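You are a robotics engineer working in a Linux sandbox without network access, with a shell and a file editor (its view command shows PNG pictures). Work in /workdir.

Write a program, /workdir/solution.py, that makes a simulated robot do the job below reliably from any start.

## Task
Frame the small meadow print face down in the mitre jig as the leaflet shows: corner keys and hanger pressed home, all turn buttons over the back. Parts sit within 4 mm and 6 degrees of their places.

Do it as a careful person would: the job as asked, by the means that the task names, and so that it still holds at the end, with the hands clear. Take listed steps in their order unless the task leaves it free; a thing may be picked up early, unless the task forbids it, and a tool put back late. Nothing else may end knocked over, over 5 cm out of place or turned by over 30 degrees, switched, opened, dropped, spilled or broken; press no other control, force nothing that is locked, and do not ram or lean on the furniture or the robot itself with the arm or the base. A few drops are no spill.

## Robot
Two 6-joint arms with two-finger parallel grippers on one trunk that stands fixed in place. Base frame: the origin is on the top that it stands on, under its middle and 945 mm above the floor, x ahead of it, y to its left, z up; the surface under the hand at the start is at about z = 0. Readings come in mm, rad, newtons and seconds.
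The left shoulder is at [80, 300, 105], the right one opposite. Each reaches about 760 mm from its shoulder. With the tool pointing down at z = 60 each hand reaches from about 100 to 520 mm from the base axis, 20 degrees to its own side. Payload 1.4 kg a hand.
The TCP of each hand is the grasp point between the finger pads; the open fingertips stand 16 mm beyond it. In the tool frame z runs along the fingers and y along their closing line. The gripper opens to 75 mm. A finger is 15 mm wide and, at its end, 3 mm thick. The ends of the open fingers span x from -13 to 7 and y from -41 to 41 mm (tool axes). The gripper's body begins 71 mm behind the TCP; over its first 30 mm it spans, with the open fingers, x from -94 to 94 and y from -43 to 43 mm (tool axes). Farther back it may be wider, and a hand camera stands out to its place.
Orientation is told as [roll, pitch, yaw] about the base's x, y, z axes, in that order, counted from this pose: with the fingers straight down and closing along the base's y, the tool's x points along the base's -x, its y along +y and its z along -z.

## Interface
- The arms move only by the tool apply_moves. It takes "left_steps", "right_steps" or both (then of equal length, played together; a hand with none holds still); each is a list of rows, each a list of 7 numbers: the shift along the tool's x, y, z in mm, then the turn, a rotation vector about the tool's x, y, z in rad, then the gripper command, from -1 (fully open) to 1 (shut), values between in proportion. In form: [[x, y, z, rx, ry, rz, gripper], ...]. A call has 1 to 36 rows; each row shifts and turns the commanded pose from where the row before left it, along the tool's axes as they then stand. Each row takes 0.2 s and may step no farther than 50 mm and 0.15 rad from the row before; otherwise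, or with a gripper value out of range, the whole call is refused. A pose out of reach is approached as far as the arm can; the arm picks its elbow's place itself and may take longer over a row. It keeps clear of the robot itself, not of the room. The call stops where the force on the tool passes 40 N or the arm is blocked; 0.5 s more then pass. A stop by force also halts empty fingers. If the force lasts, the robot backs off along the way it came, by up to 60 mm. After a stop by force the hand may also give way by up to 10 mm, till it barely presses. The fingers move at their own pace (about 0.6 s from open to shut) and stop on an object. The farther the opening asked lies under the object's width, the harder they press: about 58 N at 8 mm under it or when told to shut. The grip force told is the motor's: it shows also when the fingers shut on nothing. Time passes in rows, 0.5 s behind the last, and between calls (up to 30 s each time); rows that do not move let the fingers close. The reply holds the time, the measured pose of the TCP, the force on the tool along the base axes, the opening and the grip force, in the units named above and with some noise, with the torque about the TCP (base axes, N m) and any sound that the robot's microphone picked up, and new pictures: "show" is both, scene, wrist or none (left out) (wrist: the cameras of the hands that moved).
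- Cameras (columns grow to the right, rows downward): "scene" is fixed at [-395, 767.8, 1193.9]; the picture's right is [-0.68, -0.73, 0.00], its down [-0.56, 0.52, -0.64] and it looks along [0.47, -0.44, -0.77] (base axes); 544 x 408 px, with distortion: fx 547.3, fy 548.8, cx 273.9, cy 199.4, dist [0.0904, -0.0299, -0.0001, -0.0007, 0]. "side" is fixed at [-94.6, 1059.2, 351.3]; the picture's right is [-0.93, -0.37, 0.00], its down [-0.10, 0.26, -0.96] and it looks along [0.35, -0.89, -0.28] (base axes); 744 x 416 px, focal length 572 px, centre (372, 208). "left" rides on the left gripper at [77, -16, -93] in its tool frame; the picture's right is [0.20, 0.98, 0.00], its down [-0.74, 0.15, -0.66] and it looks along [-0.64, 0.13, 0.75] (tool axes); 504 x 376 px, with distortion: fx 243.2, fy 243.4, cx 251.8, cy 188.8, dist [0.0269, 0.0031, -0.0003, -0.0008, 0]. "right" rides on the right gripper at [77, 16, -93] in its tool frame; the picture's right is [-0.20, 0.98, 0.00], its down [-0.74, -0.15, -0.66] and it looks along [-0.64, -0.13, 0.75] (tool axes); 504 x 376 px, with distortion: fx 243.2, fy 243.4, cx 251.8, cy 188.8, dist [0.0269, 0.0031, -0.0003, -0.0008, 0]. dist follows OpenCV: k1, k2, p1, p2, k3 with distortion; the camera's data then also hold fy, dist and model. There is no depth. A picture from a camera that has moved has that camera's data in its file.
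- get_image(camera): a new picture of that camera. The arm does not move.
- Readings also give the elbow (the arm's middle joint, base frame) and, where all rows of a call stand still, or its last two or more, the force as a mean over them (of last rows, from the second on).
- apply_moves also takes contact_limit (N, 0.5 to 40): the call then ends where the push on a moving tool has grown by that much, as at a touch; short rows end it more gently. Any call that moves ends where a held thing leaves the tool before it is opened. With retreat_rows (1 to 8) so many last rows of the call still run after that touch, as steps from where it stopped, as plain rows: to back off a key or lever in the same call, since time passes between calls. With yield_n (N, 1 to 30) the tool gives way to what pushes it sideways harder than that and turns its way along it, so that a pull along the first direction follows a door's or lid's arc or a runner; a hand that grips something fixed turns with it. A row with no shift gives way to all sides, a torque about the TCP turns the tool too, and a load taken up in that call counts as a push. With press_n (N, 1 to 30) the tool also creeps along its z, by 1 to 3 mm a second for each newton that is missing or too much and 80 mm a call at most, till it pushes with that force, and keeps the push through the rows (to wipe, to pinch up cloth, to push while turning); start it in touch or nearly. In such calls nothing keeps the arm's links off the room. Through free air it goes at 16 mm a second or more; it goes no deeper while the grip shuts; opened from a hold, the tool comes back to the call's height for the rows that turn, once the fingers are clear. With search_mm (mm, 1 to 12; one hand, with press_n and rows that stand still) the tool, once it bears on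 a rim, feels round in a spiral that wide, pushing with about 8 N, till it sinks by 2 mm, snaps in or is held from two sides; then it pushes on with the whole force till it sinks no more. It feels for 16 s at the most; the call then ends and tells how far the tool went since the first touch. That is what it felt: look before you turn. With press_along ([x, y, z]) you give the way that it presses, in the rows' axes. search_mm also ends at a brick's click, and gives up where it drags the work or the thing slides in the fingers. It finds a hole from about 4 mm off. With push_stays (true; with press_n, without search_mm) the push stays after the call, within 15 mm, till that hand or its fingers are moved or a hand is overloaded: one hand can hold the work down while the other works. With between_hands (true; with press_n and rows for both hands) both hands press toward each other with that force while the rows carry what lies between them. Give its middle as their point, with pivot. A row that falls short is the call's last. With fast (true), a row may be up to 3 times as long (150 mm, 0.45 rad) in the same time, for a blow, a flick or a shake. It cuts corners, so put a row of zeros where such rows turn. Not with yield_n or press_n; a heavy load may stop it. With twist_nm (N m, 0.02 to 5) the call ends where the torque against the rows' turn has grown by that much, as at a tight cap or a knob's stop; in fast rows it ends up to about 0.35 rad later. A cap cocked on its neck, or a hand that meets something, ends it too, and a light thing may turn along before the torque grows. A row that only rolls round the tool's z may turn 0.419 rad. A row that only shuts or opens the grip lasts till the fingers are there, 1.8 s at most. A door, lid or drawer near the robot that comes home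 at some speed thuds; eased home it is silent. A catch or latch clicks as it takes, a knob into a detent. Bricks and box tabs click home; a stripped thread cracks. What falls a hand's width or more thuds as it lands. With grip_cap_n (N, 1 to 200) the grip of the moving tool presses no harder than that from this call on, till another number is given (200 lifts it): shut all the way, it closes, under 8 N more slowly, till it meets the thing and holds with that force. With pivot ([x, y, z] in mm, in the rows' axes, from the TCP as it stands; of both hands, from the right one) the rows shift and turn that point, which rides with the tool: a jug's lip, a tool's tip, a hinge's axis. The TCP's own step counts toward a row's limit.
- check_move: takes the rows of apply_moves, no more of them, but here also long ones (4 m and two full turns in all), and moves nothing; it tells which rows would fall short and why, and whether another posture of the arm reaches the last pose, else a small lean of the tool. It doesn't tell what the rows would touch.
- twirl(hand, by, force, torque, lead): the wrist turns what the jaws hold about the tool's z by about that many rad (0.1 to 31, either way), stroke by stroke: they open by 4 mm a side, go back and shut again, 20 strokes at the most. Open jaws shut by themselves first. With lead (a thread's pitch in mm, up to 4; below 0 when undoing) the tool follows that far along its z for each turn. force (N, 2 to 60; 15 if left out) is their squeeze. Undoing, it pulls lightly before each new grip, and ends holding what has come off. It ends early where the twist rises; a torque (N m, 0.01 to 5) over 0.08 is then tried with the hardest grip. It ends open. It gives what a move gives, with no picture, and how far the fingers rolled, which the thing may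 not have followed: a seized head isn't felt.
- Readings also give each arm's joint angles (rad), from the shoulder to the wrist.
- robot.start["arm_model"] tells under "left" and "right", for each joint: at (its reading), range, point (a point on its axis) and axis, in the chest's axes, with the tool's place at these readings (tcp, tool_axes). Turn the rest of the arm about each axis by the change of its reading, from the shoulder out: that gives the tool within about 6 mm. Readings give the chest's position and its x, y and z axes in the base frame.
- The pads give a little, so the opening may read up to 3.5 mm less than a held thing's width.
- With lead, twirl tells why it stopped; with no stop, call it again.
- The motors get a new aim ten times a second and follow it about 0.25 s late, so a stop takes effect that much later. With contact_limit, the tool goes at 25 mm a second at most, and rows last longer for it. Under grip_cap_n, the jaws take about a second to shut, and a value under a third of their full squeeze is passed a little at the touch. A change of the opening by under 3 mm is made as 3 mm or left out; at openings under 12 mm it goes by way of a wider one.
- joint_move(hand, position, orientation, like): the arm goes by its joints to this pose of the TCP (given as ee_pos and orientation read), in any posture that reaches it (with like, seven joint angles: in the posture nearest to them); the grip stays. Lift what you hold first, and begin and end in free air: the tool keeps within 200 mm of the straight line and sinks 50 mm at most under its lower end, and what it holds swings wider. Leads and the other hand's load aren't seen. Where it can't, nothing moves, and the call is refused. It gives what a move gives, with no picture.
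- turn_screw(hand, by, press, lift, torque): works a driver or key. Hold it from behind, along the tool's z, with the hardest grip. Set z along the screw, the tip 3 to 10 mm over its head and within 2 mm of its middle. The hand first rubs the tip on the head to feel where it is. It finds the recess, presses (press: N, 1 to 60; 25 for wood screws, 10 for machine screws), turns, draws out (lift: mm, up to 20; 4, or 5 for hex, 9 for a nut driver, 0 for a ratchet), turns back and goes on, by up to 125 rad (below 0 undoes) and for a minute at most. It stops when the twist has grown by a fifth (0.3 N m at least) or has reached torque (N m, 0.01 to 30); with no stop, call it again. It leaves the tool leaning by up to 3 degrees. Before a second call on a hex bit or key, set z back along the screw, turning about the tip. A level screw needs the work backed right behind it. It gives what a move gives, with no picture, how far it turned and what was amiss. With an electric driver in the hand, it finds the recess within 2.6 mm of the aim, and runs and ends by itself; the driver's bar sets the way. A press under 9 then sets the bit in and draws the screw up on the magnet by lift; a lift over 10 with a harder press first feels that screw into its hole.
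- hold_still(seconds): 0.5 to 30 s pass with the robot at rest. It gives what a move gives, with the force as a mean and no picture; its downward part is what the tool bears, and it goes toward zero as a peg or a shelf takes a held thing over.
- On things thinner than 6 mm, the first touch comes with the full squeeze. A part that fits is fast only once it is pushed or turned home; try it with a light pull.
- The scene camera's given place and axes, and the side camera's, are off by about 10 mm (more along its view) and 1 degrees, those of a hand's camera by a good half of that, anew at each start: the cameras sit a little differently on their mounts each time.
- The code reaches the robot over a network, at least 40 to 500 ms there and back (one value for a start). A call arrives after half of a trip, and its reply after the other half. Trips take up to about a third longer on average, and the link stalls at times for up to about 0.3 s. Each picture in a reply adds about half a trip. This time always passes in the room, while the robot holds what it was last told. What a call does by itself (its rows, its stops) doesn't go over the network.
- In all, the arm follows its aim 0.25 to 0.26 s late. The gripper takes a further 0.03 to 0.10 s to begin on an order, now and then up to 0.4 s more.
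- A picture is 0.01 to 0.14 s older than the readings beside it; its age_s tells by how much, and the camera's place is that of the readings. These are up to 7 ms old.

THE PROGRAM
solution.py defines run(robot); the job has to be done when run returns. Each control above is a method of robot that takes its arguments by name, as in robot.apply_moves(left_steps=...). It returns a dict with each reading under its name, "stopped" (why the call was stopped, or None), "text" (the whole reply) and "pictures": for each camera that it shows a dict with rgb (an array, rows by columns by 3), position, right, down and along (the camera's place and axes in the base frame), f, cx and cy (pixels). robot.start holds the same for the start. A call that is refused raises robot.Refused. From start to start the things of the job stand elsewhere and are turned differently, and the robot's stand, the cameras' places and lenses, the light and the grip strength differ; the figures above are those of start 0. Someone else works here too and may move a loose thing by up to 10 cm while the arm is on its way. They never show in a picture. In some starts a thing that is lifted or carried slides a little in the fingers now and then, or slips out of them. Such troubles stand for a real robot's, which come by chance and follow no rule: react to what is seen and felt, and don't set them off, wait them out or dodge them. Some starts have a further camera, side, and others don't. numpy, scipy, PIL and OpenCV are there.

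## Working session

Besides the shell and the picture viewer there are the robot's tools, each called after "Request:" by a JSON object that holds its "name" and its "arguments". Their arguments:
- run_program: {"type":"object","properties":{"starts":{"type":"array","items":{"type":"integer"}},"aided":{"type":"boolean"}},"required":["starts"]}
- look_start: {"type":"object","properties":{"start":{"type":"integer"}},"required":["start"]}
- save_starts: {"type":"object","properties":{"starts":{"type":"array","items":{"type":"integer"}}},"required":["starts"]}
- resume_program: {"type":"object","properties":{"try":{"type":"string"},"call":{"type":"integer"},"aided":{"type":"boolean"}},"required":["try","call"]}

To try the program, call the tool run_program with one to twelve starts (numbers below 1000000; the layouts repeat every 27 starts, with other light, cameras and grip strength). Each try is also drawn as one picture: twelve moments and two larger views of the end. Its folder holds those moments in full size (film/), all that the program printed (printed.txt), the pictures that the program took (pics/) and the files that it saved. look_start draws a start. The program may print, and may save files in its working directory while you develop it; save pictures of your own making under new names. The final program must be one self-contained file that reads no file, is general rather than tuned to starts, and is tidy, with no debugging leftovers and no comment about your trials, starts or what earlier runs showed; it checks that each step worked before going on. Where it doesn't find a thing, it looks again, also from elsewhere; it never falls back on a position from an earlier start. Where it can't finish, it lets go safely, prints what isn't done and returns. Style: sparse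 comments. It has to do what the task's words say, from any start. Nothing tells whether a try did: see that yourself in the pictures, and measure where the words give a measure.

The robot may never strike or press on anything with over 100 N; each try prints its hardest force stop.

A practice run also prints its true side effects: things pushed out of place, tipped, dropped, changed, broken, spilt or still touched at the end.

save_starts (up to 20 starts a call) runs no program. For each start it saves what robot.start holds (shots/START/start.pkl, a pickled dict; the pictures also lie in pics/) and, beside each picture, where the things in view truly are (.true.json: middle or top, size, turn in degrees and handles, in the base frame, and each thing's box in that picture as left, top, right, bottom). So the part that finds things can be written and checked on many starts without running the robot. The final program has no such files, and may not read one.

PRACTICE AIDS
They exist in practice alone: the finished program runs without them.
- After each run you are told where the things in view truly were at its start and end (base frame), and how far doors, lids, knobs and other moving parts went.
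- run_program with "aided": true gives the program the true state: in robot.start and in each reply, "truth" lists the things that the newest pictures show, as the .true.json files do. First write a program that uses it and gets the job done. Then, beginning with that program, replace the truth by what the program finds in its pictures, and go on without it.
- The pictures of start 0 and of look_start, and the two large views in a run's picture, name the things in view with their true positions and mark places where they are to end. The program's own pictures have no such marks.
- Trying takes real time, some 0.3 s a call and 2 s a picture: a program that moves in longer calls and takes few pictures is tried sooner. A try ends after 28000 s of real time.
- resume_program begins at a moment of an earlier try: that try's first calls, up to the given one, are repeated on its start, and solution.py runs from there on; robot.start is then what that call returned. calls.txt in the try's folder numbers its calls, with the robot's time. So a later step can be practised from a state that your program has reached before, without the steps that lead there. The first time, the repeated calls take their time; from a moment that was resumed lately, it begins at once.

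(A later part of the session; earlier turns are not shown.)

```bash
cd /workdir; head -n 24 runs/042_start51/log.txt | cut -c1-200; echo ------; grep -v anchor runs/042_start75/log.txt | grep -E '^\[' | grep -E "plan|TROUBLE|leaflet|refit|patch" | cut -c1-200 | tail -n 16; echo -----; grep -v anchor runs/042_start53/log.txt | grep -E '^\[' | tail -n 52 | cut -c1-170
```

```text
[9 p1] leaving
[9 p1] Traceback (most recent call last):
  File "solution.py", line 2189, in body
    getattr(job, name)(); job.done.append(name); checkpoint(job, name)
    ~~~~~~~~~~~~~~~~~~^^
  File "solution.py", line 1049, in calibrate
    for i, T in enumerate(self.calibration_poses(arm, 9)):
                          ~~~~~~~~~~~~~~~~~~~~~~^^^^^^^^
  File "solution.py", line 1033, in calibration_poses
    Q = np.array([arm.joints(T) for T in poses]) * [3, 2, 2, 1.5, 1.5, 1]
        ~~~~~~~~~~~~~~~~~~~~~~~~~~~~~~~~~~~~~~~~~^~~~~~~~~~~~~~~~~~~~~~~~
ValueError: operands could not be broadcast together with shapes (0,) (6,) 

[9 p1] Traceback (most recent call last):
  File "solution.py", line 2189, in body
    getattr(job, name)(); job.done.append(name); checkpoint(job, name)
    ~~~~~~~~~~~~~~~~~~^^
  File "solution.py", line 1049, in calibrate
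    for i, T in enumerate(self.calibration_poses(arm, 9)):
                          ~~~~~~~~~~~~~~~~~~~~~~^^^^^^^^
  File "solution.py", line 1033, in calibration_poses
    Q = np.array([arm.joints(T) for T in poses]) * [3, 2, 2, 1.5, 1.5, 1]
        ~~~~~~~~~~~~~~~~~~~~~~~~~~~~~~~~~~~~~~~~~^~~~~~~~~~~~~~~~~~~~~~~~
ValueError: operands could not be broadcast together with shapes (0,) (6,) 
------
[99 p26] refit 0.99 192 [-0.35  0.43 -0.66 -0.1   0.23 -0.2 ]
[124 p29] refit 0.86 319 [-0.59  0.18  0.04 -0.81  0.24  0.11]
[124 p29] plan long [205.11 153.17   0.  ] 2.33 right 0 [373.87 -85.76  12.  ] 89.79 True
[127 p30] refit 0.95 236 [-0.41 -0.44 -0.16 -0.25  0.13  0.21]
[157 p33] refit 0.9 457 [-0.6   0.18  0.22  0.09  0.63  0.06]
[157 p33] plan long [390.48 458.35   0.  ] 13.35 left 5 [300.01 -47.49  17.1 ] 104.79 False
[160 p34] refit 0.97 266 [ 0.34  1.06  0.52 -0.09  0.05 -0.05]
[177 p35] plan long [298.65 -47.66  17.1 ] 3.62 right 9 [225.87 -85.23  12.  ] -90.21 True
[181 p36] refit 0.93 224 [ 1.35  1.9  -1.37 -0.18 -0.31 -0.16]
[210 p39] refit 0.9 413 [ 0.04 -0.28  0.17  0.44 -0.45 -0.13]
[210 p39] plan short [468.57 183.14   0.  ] 14.88 left 21 [299.91 -73.49  17.1 ] -105.21 False
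[213 p40] refit 0.71 130 [ 1.6   0.66 -1.39 -0.21  0.16 -0.11]
[222 p40] TROUBLE the short was missed
[225 p41] TROUBLE no way [('short', array([547.65, 155.25,   0.  ]))]
[228 p42] TROUBLE no way [('short', array([547.64, 155.3 ,   0.  ]))]
[231 p43] TROUBLE no way [('short', array([547.  , 155.76,   0.  ]))]
-----
[635 p86] edge [-63.88  63.08] [-85.55 -88.65] [8.03 8.03] [-1.2 -1.2 -0.4]
[637 p86] ramp 17.28 [ 2.24 -1.57 -0.61  0.42 -0.01 -0.01] [24.33 70.42 29.93 24.36 47.6  49.4 ]
[641 p87] bare 0 43 [0.76 0.81 0.86 0.88 0.96 1.  ]
[644 p88] rack 0.92 453 [ 470.15 -248.5     1.39] -21.48
[644 p88] draw mount 16 [2, 3, 4, 9, 10, 11, 16, 17, 18, 23, 24, 25]
[647 p89] racked 0.86 121 [ 0.2  -0.28 -1.38 -0.23  1.47  0.03] 2.85
[651 p89] grip 1.0 [ 0.18 -0.77  0.39  0.04  0.08  0.29] [ 4.9 -0.3  1.3]
[652 p89] drawn [-5.   0.4 -3.8]
[653 p89] handover [np.float64(55.0), np.float64(55.1), np.float64(55.3)]
[660 p89] taken 1.0 1.0 [ 0.61  1.13 -0.57 -0.47  0.66 -0.15] [-0.9 -1.5  0.9] [3.2 1.5 2.3]
[663 p89] CHECKPOINT handed mount t 1072.0
[670 p90] sheet 0.99 251 [ 0.76  0.22  0.3   0.33 -0.13  0.32]
[673 p91] sheet 0.91 275 [-0.29 -0.58 -0.   -0.33 -0.08 -0.05]
[675 p91] settled [-63.54 -84.32  24.78  63.45 -84.66  25.49]
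[679 p91] settled [-65.16 -84.36  20.04  61.82 -85.53  18.28]
[683 p91] settled [-62.52 -85.91  15.73  64.46 -88.1   15.67]
[687 p91] settled [-62.23 -86.    11.26  64.74 -88.59  10.51]
[689 p92] sheet 0.91 217 [-0.36 -0.29  0.01  0.02 -0.1  -0.09]
[689 p92] edge [-62.73  64.24] [-86.13 -88.97] [11.07 10.46] [ 1.9  1.1 -0.1]
[691 p92] ramp 18.2 [-0.73 -1.75 -2.02  0.65 -0.29 -0.03] [27.07 71.5  30.95 27.2  48.75 50.5 ]
[695 p93] bare 0 44 [0.51 0.84 0.96 0.97 0.99 1.  ]
[698 p94] rack 0.92 309 [ 470.28 -248.45    1.46] -21.44
[698 p94] draw print 4 [4, 5, 6, 11, 12, 13, 17, 18, 19, 20, 24, 25, 26, 27]
[701 p95] racked 0.99 72 [ 0.09 -0.09  0.01  0.    0.21  0.01] 0.22
[706 p95] grip 1.0 [ 0.2   0.41  0.88  0.03 -0.02 -0.05] [4.7 1.9 1.6]
[707 p95] drawn [-5.9 -2.  -3.6]
[708 p95] handover [np.float64(46.3), np.float64(46.4), np.float64(46.4)]
[720 p95] taken 1.0 1.0 [-0.05  0.42 -0.11 -0.03 -0.16  0.08] [0.6 0.4 0. ] [3.5 2.  2.6]
[723 p95] CHECKPOINT handed print t 1168.1
[730 p96] sheet 0.93 124 [ 0.22  0.96  0.13 -0.11  0.05  0.09]
[733 p97] sheet 0.96 164 [-0.48 -0.25  0.27 -0.   -0.21  0.06]
[737 p97] settled [-63.76 -84.38  23.62  63.24 -84.47  23.59]
[741 p97] settled [-63.35 -83.78  17.62  63.65 -84.12  17.96]
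[745 p97] settled [-62.23 -87.74  17.51  64.77 -88.42  17.15]
[749 p97] settled [-63.6  -86.09  12.83  63.39 -87.37  12.14]
[751 p98] sheet 0.96 121 [-0.29 -0.94  0.36  0.02  0.06 -0.02]
[751 p98] edge [-63.93  63.06] [-87.08 -88.36] [12.89 12.07] [-1.9 -1.3  0.8]
[753 p98] ramp 19.34 [ 1.3  -0.21 -0.59  0.92  0.03 -0.32] [25.1  71.12 28.53 25.25 48.43 48.16]
[757 p99] bare 24 20 [0. 0. 0. 0. 0. 0.]
[764 p100] dragged [-1.53 -3.84 -5.81 -0.64 -0.32 -0.06] [ 3.8 -0.7 17.2]
[765 p100] rubbed [-3.53 -7.73 -5.87  0.83 -0.88 -0.01] [ 3.2 -2.2 13.2]
[770 p101] bare 18 19 [0. 0. 0. 0. 0. 0.]
[777 p102] dragged [ 1.23 -6.67 -6.03 -0.8   0.14  0.17] [ 0.5  1.9 15.2]
[778 p102] rubbed [  0.78 -12.58  -5.83   1.64   0.03   0.07] [ 2.6 -1.1 12.1]
[783 p103] bare 16 26 [0. 0. 0. 0. 0. 0.]
[790 p104] dragged [ 3.47 -5.78 -6.15 -2.59  1.25  0.16] [-1.2  5.  14. ]
[791 p104] rubbed [ 5.7  -3.96 -5.89 -1.11  1.25  0.39] [ 4.   1.8 17.8]
[796 p105] bare 16 25 [0. 0. 0. 0. 0. 0.]
[796 p105] leaving
[796 p105] Traceback (most recent call last):
[797 p105] Traceback (most recent call last):
[797 p105] END real 1601.96 cpu 127.99
```

```bash
cd /workdir && wc -l src/*.py && ls runs | tail -15 && cat build.sh && cat dev/full.py
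```

```text
   106 src/a_geometry.py
   300 src/b_vision.py
    98 src/c_kinematics.py
    78 src/d_models.py
   367 src/e_arm.py
   124 src/f_job.py
   177 src/g_things.py
   413 src/h_handling.py
    99 src/i_frame.py
   234 src/j_sheets.py
   123 src/k_finish.py
    62 src/z_dev.py
  2181 total
038_start75
038_start78
039_start27
040_start27
041_start27
042_start27
042_start31
042_start32
042_start34
042_start50
042_start51
042_start53
042_start65
042_start71
042_start75
#!/bin/bash
# build.sh [experiment]
cd /workdir
if [ -n "$1" ]; then cat src/[a-y]_*.py src/z_dev.py "$1" > solution.py; else cat src/[a-y]_*.py > solution.py; fi
python -m py_compile solution.py && wc -l solution.py
def body(job):
    _S['most'] = _S['pics'] + 260
    steps = ['calibrate', 'lay_mouldings', 'set_keys', 'lay_sheets', 'turn_buttons', 'mount_hanger']
    job.done = getattr(job, 'done', [])
    try:
        for name in steps:
            if name in job.done: continue
            getattr(job, name)(); job.done.append(name); checkpoint(job, name)
        print('DONE')
    finally:
        say('leaving'); say(traceback.format_exc())
        for arm in job.arms: job.withdraw(arm)
def run(robot): dev_run(robot, Framer, body)
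```

```bash
cd /workdir && cat src/a_geometry.py src/b_vision.py
```

```text
"""Frames the small meadow print face down in the mitre jig, as the leaflet shows.

Lengths are in mm, poses are 4 x 4 matrices in the base frame with z = 0 on the bench.
"""
import itertools
from collections import Counter
from contextlib import suppress

import cv2
import numpy as np
from scipy.spatial import ConvexHull
from scipy.spatial.transform import Rotation

# ---------------------------------------------------------------- geometry

norm = np.linalg.norm
rad = np.radians
DOWN = np.diag([-1., 1., -1.])
UP = np.array([0., 0., 1.])


class Failed(Exception):
    """A step did not work."""


def rot(v):
    return cv2.Rodrigues(np.array(v, float))[0]


def rotvec(R):
    return Rotation.from_matrix(R).as_rotvec()


def pose(p=(0, 0, 0), R=np.eye(3)):
    T = np.eye(4)
    T[:3, :3], T[:3, 3] = R, p
    return T


def inv(T):
    return pose(-T[:3, :3].T @ T[:3, 3], T[:3, :3].T)


def app(T, X):
    return np.asarray(X, float) @ T[:3, :3].T + T[:3, 3]


def twist(v):
    return pose(v[:3], rot(v[3:]))


def untwist(T):
    return np.r_[T[:3, 3], rotvec(T[:3, :3])]


def shift(x=0., y=0., z=0.):
    return pose((x, y, z))


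def turn(x=0., y=0., z=0.):
    """Turns by these degrees about x, then y, then z."""
    return pose(R=rot([0, 0, rad(z)]) @ rot([0, rad(y), 0]) @ rot([rad(x), 0, 0]))


def flat(x, y, z=0., yaw=0.):
    return shift(x, y, z) @ turn(z=yaw)


def yaw_of(T):
    return np.degrees(np.arctan2(T[1, 0], T[0, 0]))


def wrap(a, period=360.):
    return (a + period / 2) % period - period / 2


def downward(p, yaw=0., pitch=0., roll=0.):
    """Tool pose with the fingers down; pitch swings them away from the camera's side."""
    return pose(p) @ turn(roll, -pitch, yaw) @ pose(R=DOWN)


def blend(A, B, t):
    return pose(A[:3, 3] + t * (B[:3, 3] - A[:3, 3]), A[:3, :3] @ rot(t * rotvec(A[:3, :3].T @ B[:3, :3])))


def apart(A, B):
    """Distance and angle in degrees between two poses."""
    c = (np.trace(A[:3, :3].T @ B[:3, :3]) - 1) / 2
    return norm(A[:3, 3] - B[:3, 3]), np.degrees(np.arccos(np.clip(c, -1, 1)))


def ramp(x, a, b):
    return np.clip((x - a) / (b - a), 0, 1)


def robust_fit(fun, x, scale, prior, iters=3, weights=1.):
    """Gauss-Newton with Cauchy weights and a prior around zero; gives x, residuals, information."""
    for _ in range(iters):
        r = fun(x)
        J = np.stack([(fun(x + e) - r) / 1e-4 for e in np.eye(len(x)) * 1e-4], 1)
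        w = weights / (1 + (r / scale) ** 2)
        H = J.T @ (J * w[:, None])
        x = x - np.linalg.solve(H + np.diag(1 / prior ** 2), J.T @ (w * r) + x / prior ** 2)
    return x, fun(x), H


# ---------------------------------------------------------------- pictures and model fitting

def grab(im, uv):
    shape = uv.shape[:-1]
    uv = uv.reshape(shape[0], -1, 2).astype(np.float32)
    out = cv2.remap(im, uv[..., 0], uv[..., 1], cv2.INTER_LINEAR, borderMode=cv2.BORDER_REPLICATE)
    return out.reshape(shape + im.shape[2:])


def covered(D, balls):
    """Which rays from the origin meet one of these balls (x, y, z, radius)."""
    C = balls[:, :3]
    return (D @ C.T / norm(D, axis=-1)[..., None] > np.sqrt(np.maximum((C * C).sum(1) - balls[:, 3] ** 2, 0))).any(-1)


class Picture:
    """A hand camera's picture, with maps of how much each pixel looks like each material."""

    def __init__(self, data, mount, opening, T=np.eye(4)):
        self.f = np.array([data['f'], data.get('fy', data['f'])])
        self.c = np.array([data['cx'], data['cy']])
        self.k = np.array(data.get('dist', np.zeros(5)), float)
        self.T, self.mount, self.opening = T, mount, opening
        self.im = data['rgb'].astype(np.float32)
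        self.size = np.array(self.im.shape[1::-1])
        own = self.hand_mask()
        grey = np.median(self.im[cv2.erode(own, np.ones((15, 15))) > 0], 0) + 4
        self.hidden = cv2.dilate(own, np.ones((7, 7))).astype(np.float32)
        smooth = (cv2.GaussianBlur(self.im, (0, 0), .7) + 4) * grey.mean() / grey * [.985, .985, 1.03]
        r, g, b = np.log(smooth).transpose(2, 0, 1).astype(np.float32)
        self.red, self.warm, self.light = r - g, g - b, g - np.log(grey.mean())
        yellow = np.maximum(ramp(g - b, .42, .62) * ramp(r - g, .62, .52), ramp(g - b - 1.5 * abs(r - g), .1, .2)) * ramp(r - g, -.15, -.05)
        self.maps = {
            'blue': ramp(b - r, .2, .36),
            'yellow': yellow,
            'wood': ramp(r - g - .7 * np.clip(g - b, -.06, .1), .075, .155) * (1 - yellow),
            'finger': ramp(self.light, .62, .42) * ramp(np.hypot(r - g, g - b + .04), .2, .12),
        }
        self.maps['solid'] = self.maps['wood'] + yellow
        self.maps['metal'] = 1 - self.maps['solid']
        self.maps['slot'], self.maps['paper'] = -self.light, 2 * self.light
        glare = ramp(cv2.GaussianBlur(self.im, (0, 0), .7).max(2), 205, 225) * ramp(g - b, -.02, .02)
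        pale = np.maximum(glare, .45 * ramp(g - b, .12, .26))
        self.maps['brass'] = np.maximum(yellow, pale * cv2.dilate(cv2.erode(yellow, np.ones((2, 2))), np.ones((25, 25))))

    def project(self, X):
        x, y = X[..., 0] / X[..., 2], X[..., 1] / X[..., 2]
        r, k = np.minimum(x * x + y * y, 3), self.k
        g = 1 + r * (k[0] + r * (k[1] + r * k[4]))
        return np.stack([x * g + 2 * k[2] * x * y + k[3] * (r + 2 * x * x),
                         y * g + k[2] * (r + 2 * y * y) + 2 * k[3] * x * y], -1) * self.f + self.c

    def ray(self, uv):
        uv = np.asarray(uv, float)
        X = np.concatenate([(uv - self.c) / self.f, np.ones(uv.shape[:-1] + (1,))], -1)
        for _ in range(4):
            X[..., :2] += (uv - self.project(X)) / self.f
        return X

    def on_level(self, uv, z):
        d = self.ray(uv) @ self.T[:3, :3].T
        return self.T[:3, 3] + d * ((z - self.T[2, 3]) / np.minimum(d[..., 2:], -1e-3))

    def pixels(self, X):
        """Pixels of points in the base frame, and which of them are in sight."""
        C = app(inv(self.T), X)
        front = C[..., 2] > 15
        C[..., 2] = np.maximum(C[..., 2], 15)
        uv = self.project(C)
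        return uv, front & (uv > 3).all(-1) & (uv < self.size - 4).all(-1) & (grab(self.hidden, uv) < .5)

    def read(self, image, X):
        uv, seen = self.pixels(X)
        return np.where(seen, grab(self.maps[image] if isinstance(image, str) else image, uv), np.nan)

    def hand_mask(self):
        mask = np.zeros(self.im.shape[:2], np.uint8)
        parts = [(P + [0, self.opening / 2, 0]) * [1, s, 1] for P in FINGER_PARTS for s in (1, -1)]
        parts.append(np.array([(x, y, z) for x, z in ((9, -58), (9, -90), (-60, -58), (-60, -100))
                               for y in (-self.opening / 2 - 27, self.opening / 2 + 27)]))
        for P in parts:
            uv = self.project(app(inv(self.mount), P))
            cv2.fillConvexPoly(mask, cv2.convexHull(uv.round().astype(np.int32)), 1)
        return mask

    def hide(self, balls):
        D = self.ray(np.stack(np.meshgrid(np.arange(2, self.size[0], 4), np.arange(2, self.size[1], 4)), -1))
        mask = covered(D, moved(inv(self.T), balls)).astype(np.float32)
        self.hidden = np.maximum(self.hidden, cv2.resize(mask, tuple(self.size)))

    def blobs(self, material, least):
        mask = (self.maps[material] > .5) & (self.hidden < .5)
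        n, labels, stats, _ = cv2.connectedComponentsWithStats(mask.astype(np.uint8))
        return [np.argwhere(labels == i)[:, ::-1].astype(float) for i in range(1, n) if stats[i, 4] >= least]


def hull(V):
    e = ConvexHull(V).equations
    return e[np.unique(e.round(4), axis=0, return_index=True)[1]]


def cast(H, origin, D, grow=0.):
    """Distance along each ray to a convex solid."""
    d = D @ H[:, :3].T
    t = -(H[:, :3] @ origin + H[:, 3] - grow) / np.where(abs(d) < 1e-9, 1e-9, d)
    near, far = np.where(d < 0, t, -np.inf).max(-1), np.where(d >= 0, t, np.inf).min(-1)
    return np.where((near < far) & (near > 0), near, np.inf)


def ring(points, z):
    return [(x, y, z) for x, y in points]


def rect(x0, x1, y0, y1, inset=0.):
    (x0, x1), (y0, y1) = sorted((x0, x1)), sorted((y0, y1))
    return [(x0 + inset, y0 + inset), (x1 - inset, y0 + inset), (x1 - inset, y1 - inset), (x0 + inset, y1 - inset)]


def circle(r, x=0., y=0., n=16):
    return [(x + r * np.cos(a), y + r * np.sin(a)) for a in np.arange(n) * 2 * np.pi / n]


def prism(points, z0, z1):
    return ring(points, z0), ring(points, z1)


class Shape:
    """Convex solids of known materials; their outlines are what is matched in pictures."""

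    def __init__(self):
        self.edges, self.kinds, self.solids = np.zeros((0, 2, 3)), np.array([], str), []

    def add(self, material, *rings, edges=True):
        rings = [np.array(r, float) for r in rings]
        self.solids.append((hull(np.vstack(rings)), material))
        if edges:
            E = [(r[i - 1], r[i]) for r in rings for i in range(len(r))]
            E += [pair for a, b in zip(rings, rings[1:]) for pair in zip(a, b)]
            self.edges = np.concatenate([self.edges, [e for e in E if norm(e[1] - e[0]) > .1]])
            self.kinds = np.concatenate([self.kinds, [material] * (len(self.edges) - len(self.kinds))])
        return self

    def join(self, other, T=np.eye(4), edges=True):
        self.solids += [(H @ inv(T), m) for H, m in other.solids]
        if edges:
            self.edges = np.concatenate([self.edges, app(T, other.edges)])
            self.kinds = np.concatenate([self.kinds, other.kinds])
        return self

    def among(self, T, others):
        """This shape at T, together with the solids of other (shape, pose) pairs that may hide it."""
        scene = Shape().join(self)
        for shape, at in others:
            scene.join(shape, inv(T) @ at, False)
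        return scene

    def seen_material(self, T, D):
        """Material met by camera rays D; T takes the shape into the camera's frame."""
        origin, D = inv(T)[:3, 3], D @ T[:3, :3]
        depth = [cast(H, origin, D) for H, _ in self.solids] + [np.full(len(D), 1e9)]
        return np.array([m for _, m in self.solids] + ['none'])[np.argmin(depth, 0)]

    def outline(self, pic, T, gap=3.):
        """Visible points where a material ends: points, pixels, outward normals, their edges' numbers."""
        ends = app(T, self.edges)
        ends[..., 2] = np.maximum(ends[..., 2], 15)
        count = np.clip(norm(pic.project(ends[:, 1]) - pic.project(ends[:, 0]), axis=1) / gap, 1, 100).astype(int)
        i = np.repeat(np.arange(len(count)), count)
        t = np.concatenate([(np.arange(n) + .5) / n for n in count])
        along = self.edges[i, 1] - self.edges[i, 0]
        X = self.edges[i, 0] + along * t[:, None]
        C = app(T, X)
        C[:, 2] = np.maximum(C[:, 2], 1)
        uv = pic.project(C)
        d = pic.project(C + along @ T[:3, :3].T * 1e-4) - uv
        N = d[:, ::-1] * [1, -1] / (norm(d, axis=1)[:, None] + 1e-12)
        ok = (C[:, 2] > 15) & (uv > 4).all(1) & (uv < pic.size - 5).all(1) & (grab(pic.hidden, uv) < .5)
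        origin = inv(T)[:3, 3]
        depth = norm(X - origin, axis=1)
        for H, _ in self.solids:
            ok[ok] = cast(H, origin, (X[ok] - origin) / depth[ok, None], -.03) > depth[ok] - .4
        X, uv, N, i = X[ok], uv[ok], N[ok], i[ok]
        a, b, far_a, far_b = [self.seen_material(T, pic.ray(uv + k * N)) == self.kinds[i] for k in (-.3, .3, -2, 2)]
        ok = (a != b) & (far_a == a) & (far_b == b)
        return X[ok], uv[ok], (N * np.where(a, 1, -1)[:, None])[ok], i[ok]


def find_edges(pic, uv, N, kinds, reach, avoid_hand=True):
    """Seeks along each normal for the step at which the material ends."""
    ks = np.arange(-reach - 3, reach + 3.01, .5)
    P = uv[:, None] + ks[None, :, None] * N[:, None]
    side = N[:, None, ::-1] * [1, -1]
    colour = (grab(pic.im, P) + grab(pic.im, P + side) + grab(pic.im, P - side)) / 3
    step = norm(colour[:, 8:-4] - colour[:, 4:-8], axis=2)
    inside = np.zeros(P.shape[:2], np.float32)
    for kind in set(kinds):
        inside[kinds == kind] = grab(pic.maps[kind], P[kinds == kind]) if kind in pic.maps else -.1 * ks
    score = np.sqrt(step) * np.clip(inside[:, 2:-10] - inside[:, 11:-1], 0, 1) * np.exp(-.5 * (ks[6:-6] / reach) ** 2)
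    if avoid_hand:
        score *= grab(pic.hidden, P[:, 6:-6]) < .5
    score[:, 1:-1] *= (step[:, 1:-1] >= step[:, 2:]) & (step[:, 1:-1] > step[:, :-2])
    k, j = score[:, 1:-1].argmax(1) + 1, np.arange(len(uv))
    a, b, c = step[j, k - 1], step[j, k], step[j, k + 1]
    offset = ks[6:-6][k] + np.clip(.25 * (a - c) / np.minimum(a - 2 * b + c, -1e-6), -.5, .5)
    return score[j, k] > 1.3, uv + offset[:, None] * N


class Fit:
    """Pose of a shape in some pictures; slack is the expected error in x, y, z (mm) and about them (degrees)."""

    def __init__(self, pics, shape, T, slack, reaches=(10, 6, 3, 2)):
        slack = np.r_[slack[:3], rad(slack[3:])]
        free = slack > 0
        x = np.zeros(free.sum())
        self.T, self.share, self.count = T, 0., 0

        def posed(x):
            v = np.zeros(6)
            v[free] = x
            return T @ twist(v)

        for reach in reaches:
            found, sought, met, weights = [], [], [], []
            for pic in pics:
                X, uv, N, i = shape.outline(pic, inv(pic.T) @ posed(x))
                if len(X):
                    kinds = shape.kinds[i]
                    ok, at = find_edges(pic, uv, N, kinds, reach)
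                    weights += list(1 / (.1 * np.bincount(i[ok])[i[ok]] + .2))  # the points of one edge err together
                    found.append((pic, inv(pic.T), X[ok], N[ok], at[ok]))
                    sought += list(kinds)
                    met += list(kinds[ok])
            if sum(len(f[2]) for f in found) < 8:
                self.share, self.count = 0., 0
                return

            def errors(x):
                P = posed(x)
                return np.concatenate([((pic.project(app(C @ P, X)) - at) * N).sum(1) for pic, C, X, N, at in found])

            x, r, self.information = robust_fit(errors, x, reach / 4, slack[free], weights=np.array(weights))
            self.T, self.count = posed(x), int((abs(r) < 1).sum())
            met = np.array(met)[abs(r) < 1]
            self.share = min([self.count / len(sought)] + [((met == k).sum() + 8) / sought.count(k) + .1 for k in set(sought)])


def best_fit(pics, shape, starts, slack, reaches=(6, 4, 3, 2), good=.85):
    """The first good fit from these starting poses, or else the best."""
    best = None
    for T in starts:
        fit = Fit(pics, shape, T, slack, reaches)
        best = fit if best is None or fit.share > best.share + .02 and fit.count > .8 * best.count else best
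        if best.share > good:
            break
    return best


# ---------------------------------------------------------------- the gripper as its camera sees it

FINGER_OUTER = np.array([(5.2, 3.67, 12.1), (5.4, 7.49, -10.4), (5.4, 8.59, -14.4), (5.7, 17.86, -37), (5.2, 24, -50.8)])
FINGER_INNER = np.array([(3.5, .56, 15.2), (-5.7, .6, 15.5), (-9.5, .59, 11.9), (-18.7, .5, .9), (-34.5, 1.56, -16.6),
                         (-50.3, 2.6, -34.7)])
FINGER_PARTS = [np.array([(5.5, 0, 16), (-6, 0, 16), (5.5, 3, 16), (-6, 3, 16), (5.5, 0, -14), (5.5, 8.6, -14),
                          (-32, 1, -14), (-32, 6, -14)]),
                np.array([(5.5, 0, -14), (5.5, 8.6, -14), (-32, 1, -14), (5.5, 1, -62), (5.5, 25, -62), (5.5, 24, -50),
                          (-72, 3, -58)])]
TIP = 16.


def nominal_mount(side):
    along = np.array([-.644, .133 * side, .753])
    right = np.array([along[1], -along[0], 0]) / norm(along[:2])
    along /= norm(along)
    return pose((77, -16 * side, -93), np.stack([right, np.cross(along, right), along], 1))


def fit_mount(pics, side):
    """The camera's pose on the gripper, from the outlines of the empty fingers."""
    x, t = np.zeros(6), (np.arange(12)[:, None] + .5) / 12
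    for reach in (45, 30, 20, 10, 5, 3, 2):
        found, T = [], inv(nominal_mount(side) @ twist(x))
        for pic, sign, (line, out) in itertools.product(pics, (1, -1), ((FINGER_OUTER, 1), (FINGER_INNER, -1))):
            line = (line + [0, pic.opening / 2, 0]) * [1, sign, 1]
            X = np.vstack([a + (b - a) * t for a, b in zip(line, line[1:])])
            uv = pic.project(app(T, X))
            d = pic.project(app(T, X + np.repeat(np.diff(line, axis=0), len(t), 0) * 1e-3)) - uv
            N = d[:, ::-1] * [1, -1] / norm(d, axis=1)[:, None]
            N *= np.sign(N[:, :1]) * sign * out
            ok, at = find_edges(pic, uv, N, np.full(len(X), 'finger'), reach, False)
            ok &= (at > 2).all(1) & (at < pic.size - 3).all(1)
            found.append((pic, X[ok], N[ok], at[ok]))

        def errors(x):
            T = inv(nominal_mount(side) @ twist(x))
            return np.concatenate([((pic.project(app(T, X)) - at) * N).sum(1) for pic, X, N, at in found])

        x, r, H = robust_fit(errors, x, reach / 4, np.r_[[6.] * 3, [.015] * 3] / max(1, reach / 5))
    return nominal_mount(side) @ twist(x), (abs(r) < 1).sum() / (216 * len(pics))
```

```bash
cd /workdir && cat src/c_kinematics.py src/d_models.py
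```

```text
# ---------------------------------------------------------------- kinematics

UPPER, FORE, BEND = 264., np.hypot(245, 60), np.arctan2(60, 245)
WRIST_TO_TCP = np.array([44., 0., 166.3])
LOW = np.array([-2.4, -1.45, .5, -1.5, -1.5, -2.03])
HIGH = np.array([2.4, 2., 2.95, 1.5, 1.5, 2.03])


def joints_for(side, T):
    """Joint angles of an ideal arm at a tool pose; None beyond its reach."""
    R = T[:3, :3]
    w = T[:3, 3] - R @ WRIST_TO_TCP - [60, 300 * side, 105]
    azimuth = np.arctan2(w[1], w[0])
    R = rot([0, 0, -azimuth]) @ R
    swing, pitch = np.arcsin(np.clip(R[1, 2], -1, 1)), np.arctan2(R[0, 2], -R[2, 2])
    M = (rot([0, -pitch, 0]) @ rot([swing, 0, 0]) @ DOWN).T @ R
    r, h = np.hypot(w[0], w[1]) - 20 - 74 * np.sin(pitch), w[2] + 74 * np.cos(pitch)
    c = (UPPER ** 2 + r * r + h * h - FORE ** 2) / (2 * UPPER * np.hypot(r, h))
    if abs(c) > 1:
        return None
    shoulder = np.arctan2(r, h) - np.arccos(c)
    elbow = np.arctan2(r - UPPER * np.sin(shoulder), h - UPPER * np.cos(shoulder)) + BEND - shoulder
    return np.array([azimuth, shoulder, elbow, np.pi - pitch - shoulder - elbow, swing, np.arctan2(M[1, 0], M[0, 0])])


def chain(side, q):
    """Tool pose of an ideal arm, and a point on and the direction of each joint's axis."""
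    Z = rot([0, 0, q[0]])
    foot, f = np.array([60., 300 * side, 105]), q[1] + q[2] - BEND
    shoulder = foot + Z[:, 0] * 20
    elbow = shoulder + UPPER * (Z[:, 0] * np.sin(q[1]) + UP * np.cos(q[1]))
    wrist = elbow + FORE * (Z[:, 0] * np.sin(f) + UP * np.cos(f))
    B = Z @ rot([0, q[1] + q[2] + q[3] - np.pi, 0])
    centre = wrist - 74 * B[:, 2]
    R = B @ rot([q[4], 0, 0]) @ DOWN @ rot([0, 0, q[5]])
    return (pose(centre + R @ WRIST_TO_TCP, R), np.array([foot, shoulder, elbow, wrist, centre, centre]),
            np.array([UP, Z[:, 1], Z[:, 1], Z[:, 1], B[:, 0], R[:, 2]]))


def gravity(side, q):
    T, P, A = chain(side, q)
    places = np.array([P[0], (P[1] + P[2]) / 2, (P[2] + P[3]) / 2, P[3] + .74 * (P[4] - P[3]) + 30 * A[4], P[4],
                       app(T, (-35, 0, -90))])
    weights = np.triu(np.tile([0, .0144, .0096, .0046, .0039, .0059], (6, 1)))
    lever = weights @ places - weights.sum(1)[:, None] * P
    return lever[:, 0] * A[:, 1] - lever[:, 1] * A[:, 0]


def margin(q):
    return -1. if q is None else min((q - LOW).min(), (HIGH - q).min())


class Calibration:
    """How the true tool pose follows from the motors: offsets, sag, play, and the arm's and tool's seats."""
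    MEAN = np.r_[np.zeros(6), rad([0, .035, .02, .4, .55, 0]), rad([-.14, -.04, -.02, -.03, -.05, -.05]), np.zeros(6),
                 0, 0, .7, 0, 0, 0]
    SPREAD = np.r_[[.05] * 6, rad([.01, .03, .04, .25, .25, .2]), [rad(.03)] * 6,
                   1.5, 1.5, 1.5, .01, .01, 1e-5, .4, .25, .4, .002, .003, .002]

    def __init__(self, side, x=np.zeros(30)):
        self.side, self.x = side, x
        v = self.MEAN + x * self.SPREAD
        self.offset, self.sag, self.play = v[:6], v[6:12], v[12:18]
        self.base, self.tool = pose(R=rot(v[21:24])), twist(v[24:])
        home = downward((400, 300 * side, 125))
        self.base[:3, 3] = home[:3, 3] + v[18:21] - self.pose(joints_for(side, home))[:3, 3]

    def pose(self, q, way=0., load=None):
        load = gravity(self.side, q) if load is None else load
        return self.base @ chain(self.side, q + self.offset + self.sag * load + self.play * way)[0] @ self.tool

    def joints(self, T, way=0.):
        q = joints_for(self.side, inv(self.base) @ T @ inv(self.tool))
        if q is not None:
            q = q - self.offset - self.play * way
            return q - self.sag * gravity(self.side, q)


def fit_calibration(views, jig, x):
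    """Both arms' calibrations and the jig's pose; a view is (side, joints, way, jig in the tool's frame)."""
    loads = [gravity(side, q) for side, q, *_ in views]

    def unpack(x):
        return {1: Calibration(1, x[3:33]), -1: Calibration(-1, x[33:])}, jig @ flat(x[0] * 40, x[1] * 40, 0, x[2] * 8)

    def errors(x):
        arms, J = unpack(x)
        out = []
        for (side, q, way, seen), load in zip(views, loads):
            E = inv(J) @ arms[side].pose(q, way, load) @ seen
            out += [E[:3, 3] / .3, (E - E.T)[[2, 0, 1], [1, 2, 0]] / rad(.16)]
        return np.concatenate(out)

    x = robust_fit(errors, x, 1e3, np.ones(63), 1)[0]
    x = robust_fit(errors, x, 4., np.ones(63), 2)[0]
    return x, *unpack(x)


# ---------------------------------------------------------------- the kit

JIG_LEVEL = 12.
PLATE_TOP = 5.1
DEPTH, LIP = 22., 8.
LENGTHS = {'short': 178., 'long': 229.}
PIVOTS = {'short': (0.,), 'long': (-40., 40.)}
SIDES = {'right': ('short', flat(0, -99.5, 0, 0)), 'far': ('long', flat(74, 0, 0, 90)),
         'near': ('long', flat(-74, 0, 0, -90)), 'left': ('short', flat(0, 99.5, 0, 180))}
SHEET = 63.5, 89.
THICKNESS = {'glazing': 2., 'mount': 2., 'print': 2., 'foam': 5., 'back': 3.}
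RACK_SLOTS = {'print': 72.9, 'glazing': 36.9, 'foam': -.5, 'mount': -35.5, 'back': -71.8}
CORNERS = [flat(a * 74.6, b * 100.1, 0, -45 * a * b) for a in (1, -1) for b in (1, -1)]


def jig_shape():
    """Origin on the jig's floor, x along its arrow."""
    plate = (-58.6, 58.6, -84.05, 84.05)
    shape = Shape().add('blue', *prism(rect(*plate), 0, 1.6), ring(rect(*plate, 3.3), PLATE_TOP))
    for a, b in itertools.product((1, -1), repeat=2):
        for r in (a * 89.5, a * 103.5, b * 70, b * 129), (a * 44.5, a * 89.5, b * 115, b * 129):
            shape.add('blue', *prism(rect(*r), 0, 6.8), ring(rect(*r, 3.2), 10))
    for part in [(29.1, 0), (-3.4, 29.3), (-3.4, -29.3)], rect(-29.05, -3.4, -9.85, 9.85):
        shape.add('yellow', *prism(part, PLATE_TOP, PLATE_TOP + .1))
    return shape


def mitred(kind, y0, y1):
    half = LENGTHS[kind] / 2 - 15
    return [(y0 - half, y0), (half - y0, y0), (half - y1, y1), (y1 - half, y1)]


def moulding_shape(kind, buttons=True):
    """Origin under its middle, y towards the rebate."""
    shape = Shape().add('wood', *prism(mitred(kind, -15, 9), 0, DEPTH)).add('wood', *prism(mitred(kind, 9, 15), 0, LIP))
    for x in PIVOTS[kind] if buttons else ():
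        shape.join(BUTTON, shift(x, 2, DEPTH))
    return shape


def key_shape():
    """Origin under its middle, x along it."""
    shape = Shape()
    for a in (1, -1):
        shape.add('brass', ring([(0, -1.9), (a * 8.7, -4.1), (a * 8.7, 4.1), (0, 1.9)], 0),
                  *prism([(0, -3.05), (a * 9.94, -5.44), (a * 9.94, 5.44), (0, 3.05)], 3, 16))
    return shape


def sheet_shape(name):
    """Origin in the middle of its face, x towards its top, z through it to its back."""
    w, h = SHEET
    parts = [(-w, w, -h, h)] if name != 'mount' else [(-w, w, 66, h), (-w, w, -h, -66), (41.3, w, -66, 66), (-w, -41.3, -66, 66)]
    shape = Shape()
    for part in parts:
        shape.add(name, *prism(rect(*part), 0, THICKNESS[name]))
    return shape


def in_rack(name):
    return pose((0, RACK_SLOTS[name] + THICKNESS[name] / 2, 6 + SHEET[0]), np.array([[0., -1, 0], [0, 0, -1], [1, 0, 0]]))


JIG = jig_shape()
BUTTON = Shape().add('brass', *prism(rect(-4.5, 20, -4.9, 4.9), 0, 2)).add('brass', *prism(rect(8, 20, -1.5, 1.5), 2, 12))
MOULDINGS = {kind: moulding_shape(kind) for kind in LENGTHS}
LEAFLET = Shape().add('paper', *[[(x, -210, 5.5), (x, 210, 5.5), (x + 149, 210, 263.5), (x + 149, -210, 263.5)] for x in (0, .2)])
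KEY = key_shape()
KEY_SLOT = Shape()
for end in 10.2, -10.2:
    KEY_SLOT.add('slot', *prism([(0, -3.4), (end, -5.75), (end, 5.75), (0, 3.4)], DEPTH, DEPTH + .1))
HOLDER = Shape().add('holder', *prism(rect(-60, 60, -94.5, 94.5), 0, 26))
SHEETS = {name: sheet_shape(name) for name in THICKNESS}
POST, POST_AT = Shape().add('metal', *prism(circle(3.87), 4.9, 5)), 22.
HANGER = Shape().add('brass', *prism(circle(9.05), 0, 9)).add('brass', *prism(rect(6, 27.9, -7.7, 7.7), 0, 2))
HANGER.add('hole', *prism(circle(4.2), 9, 9.05)).add('hole', *prism(circle(3.95, 19.8), 2, 2.05))
```

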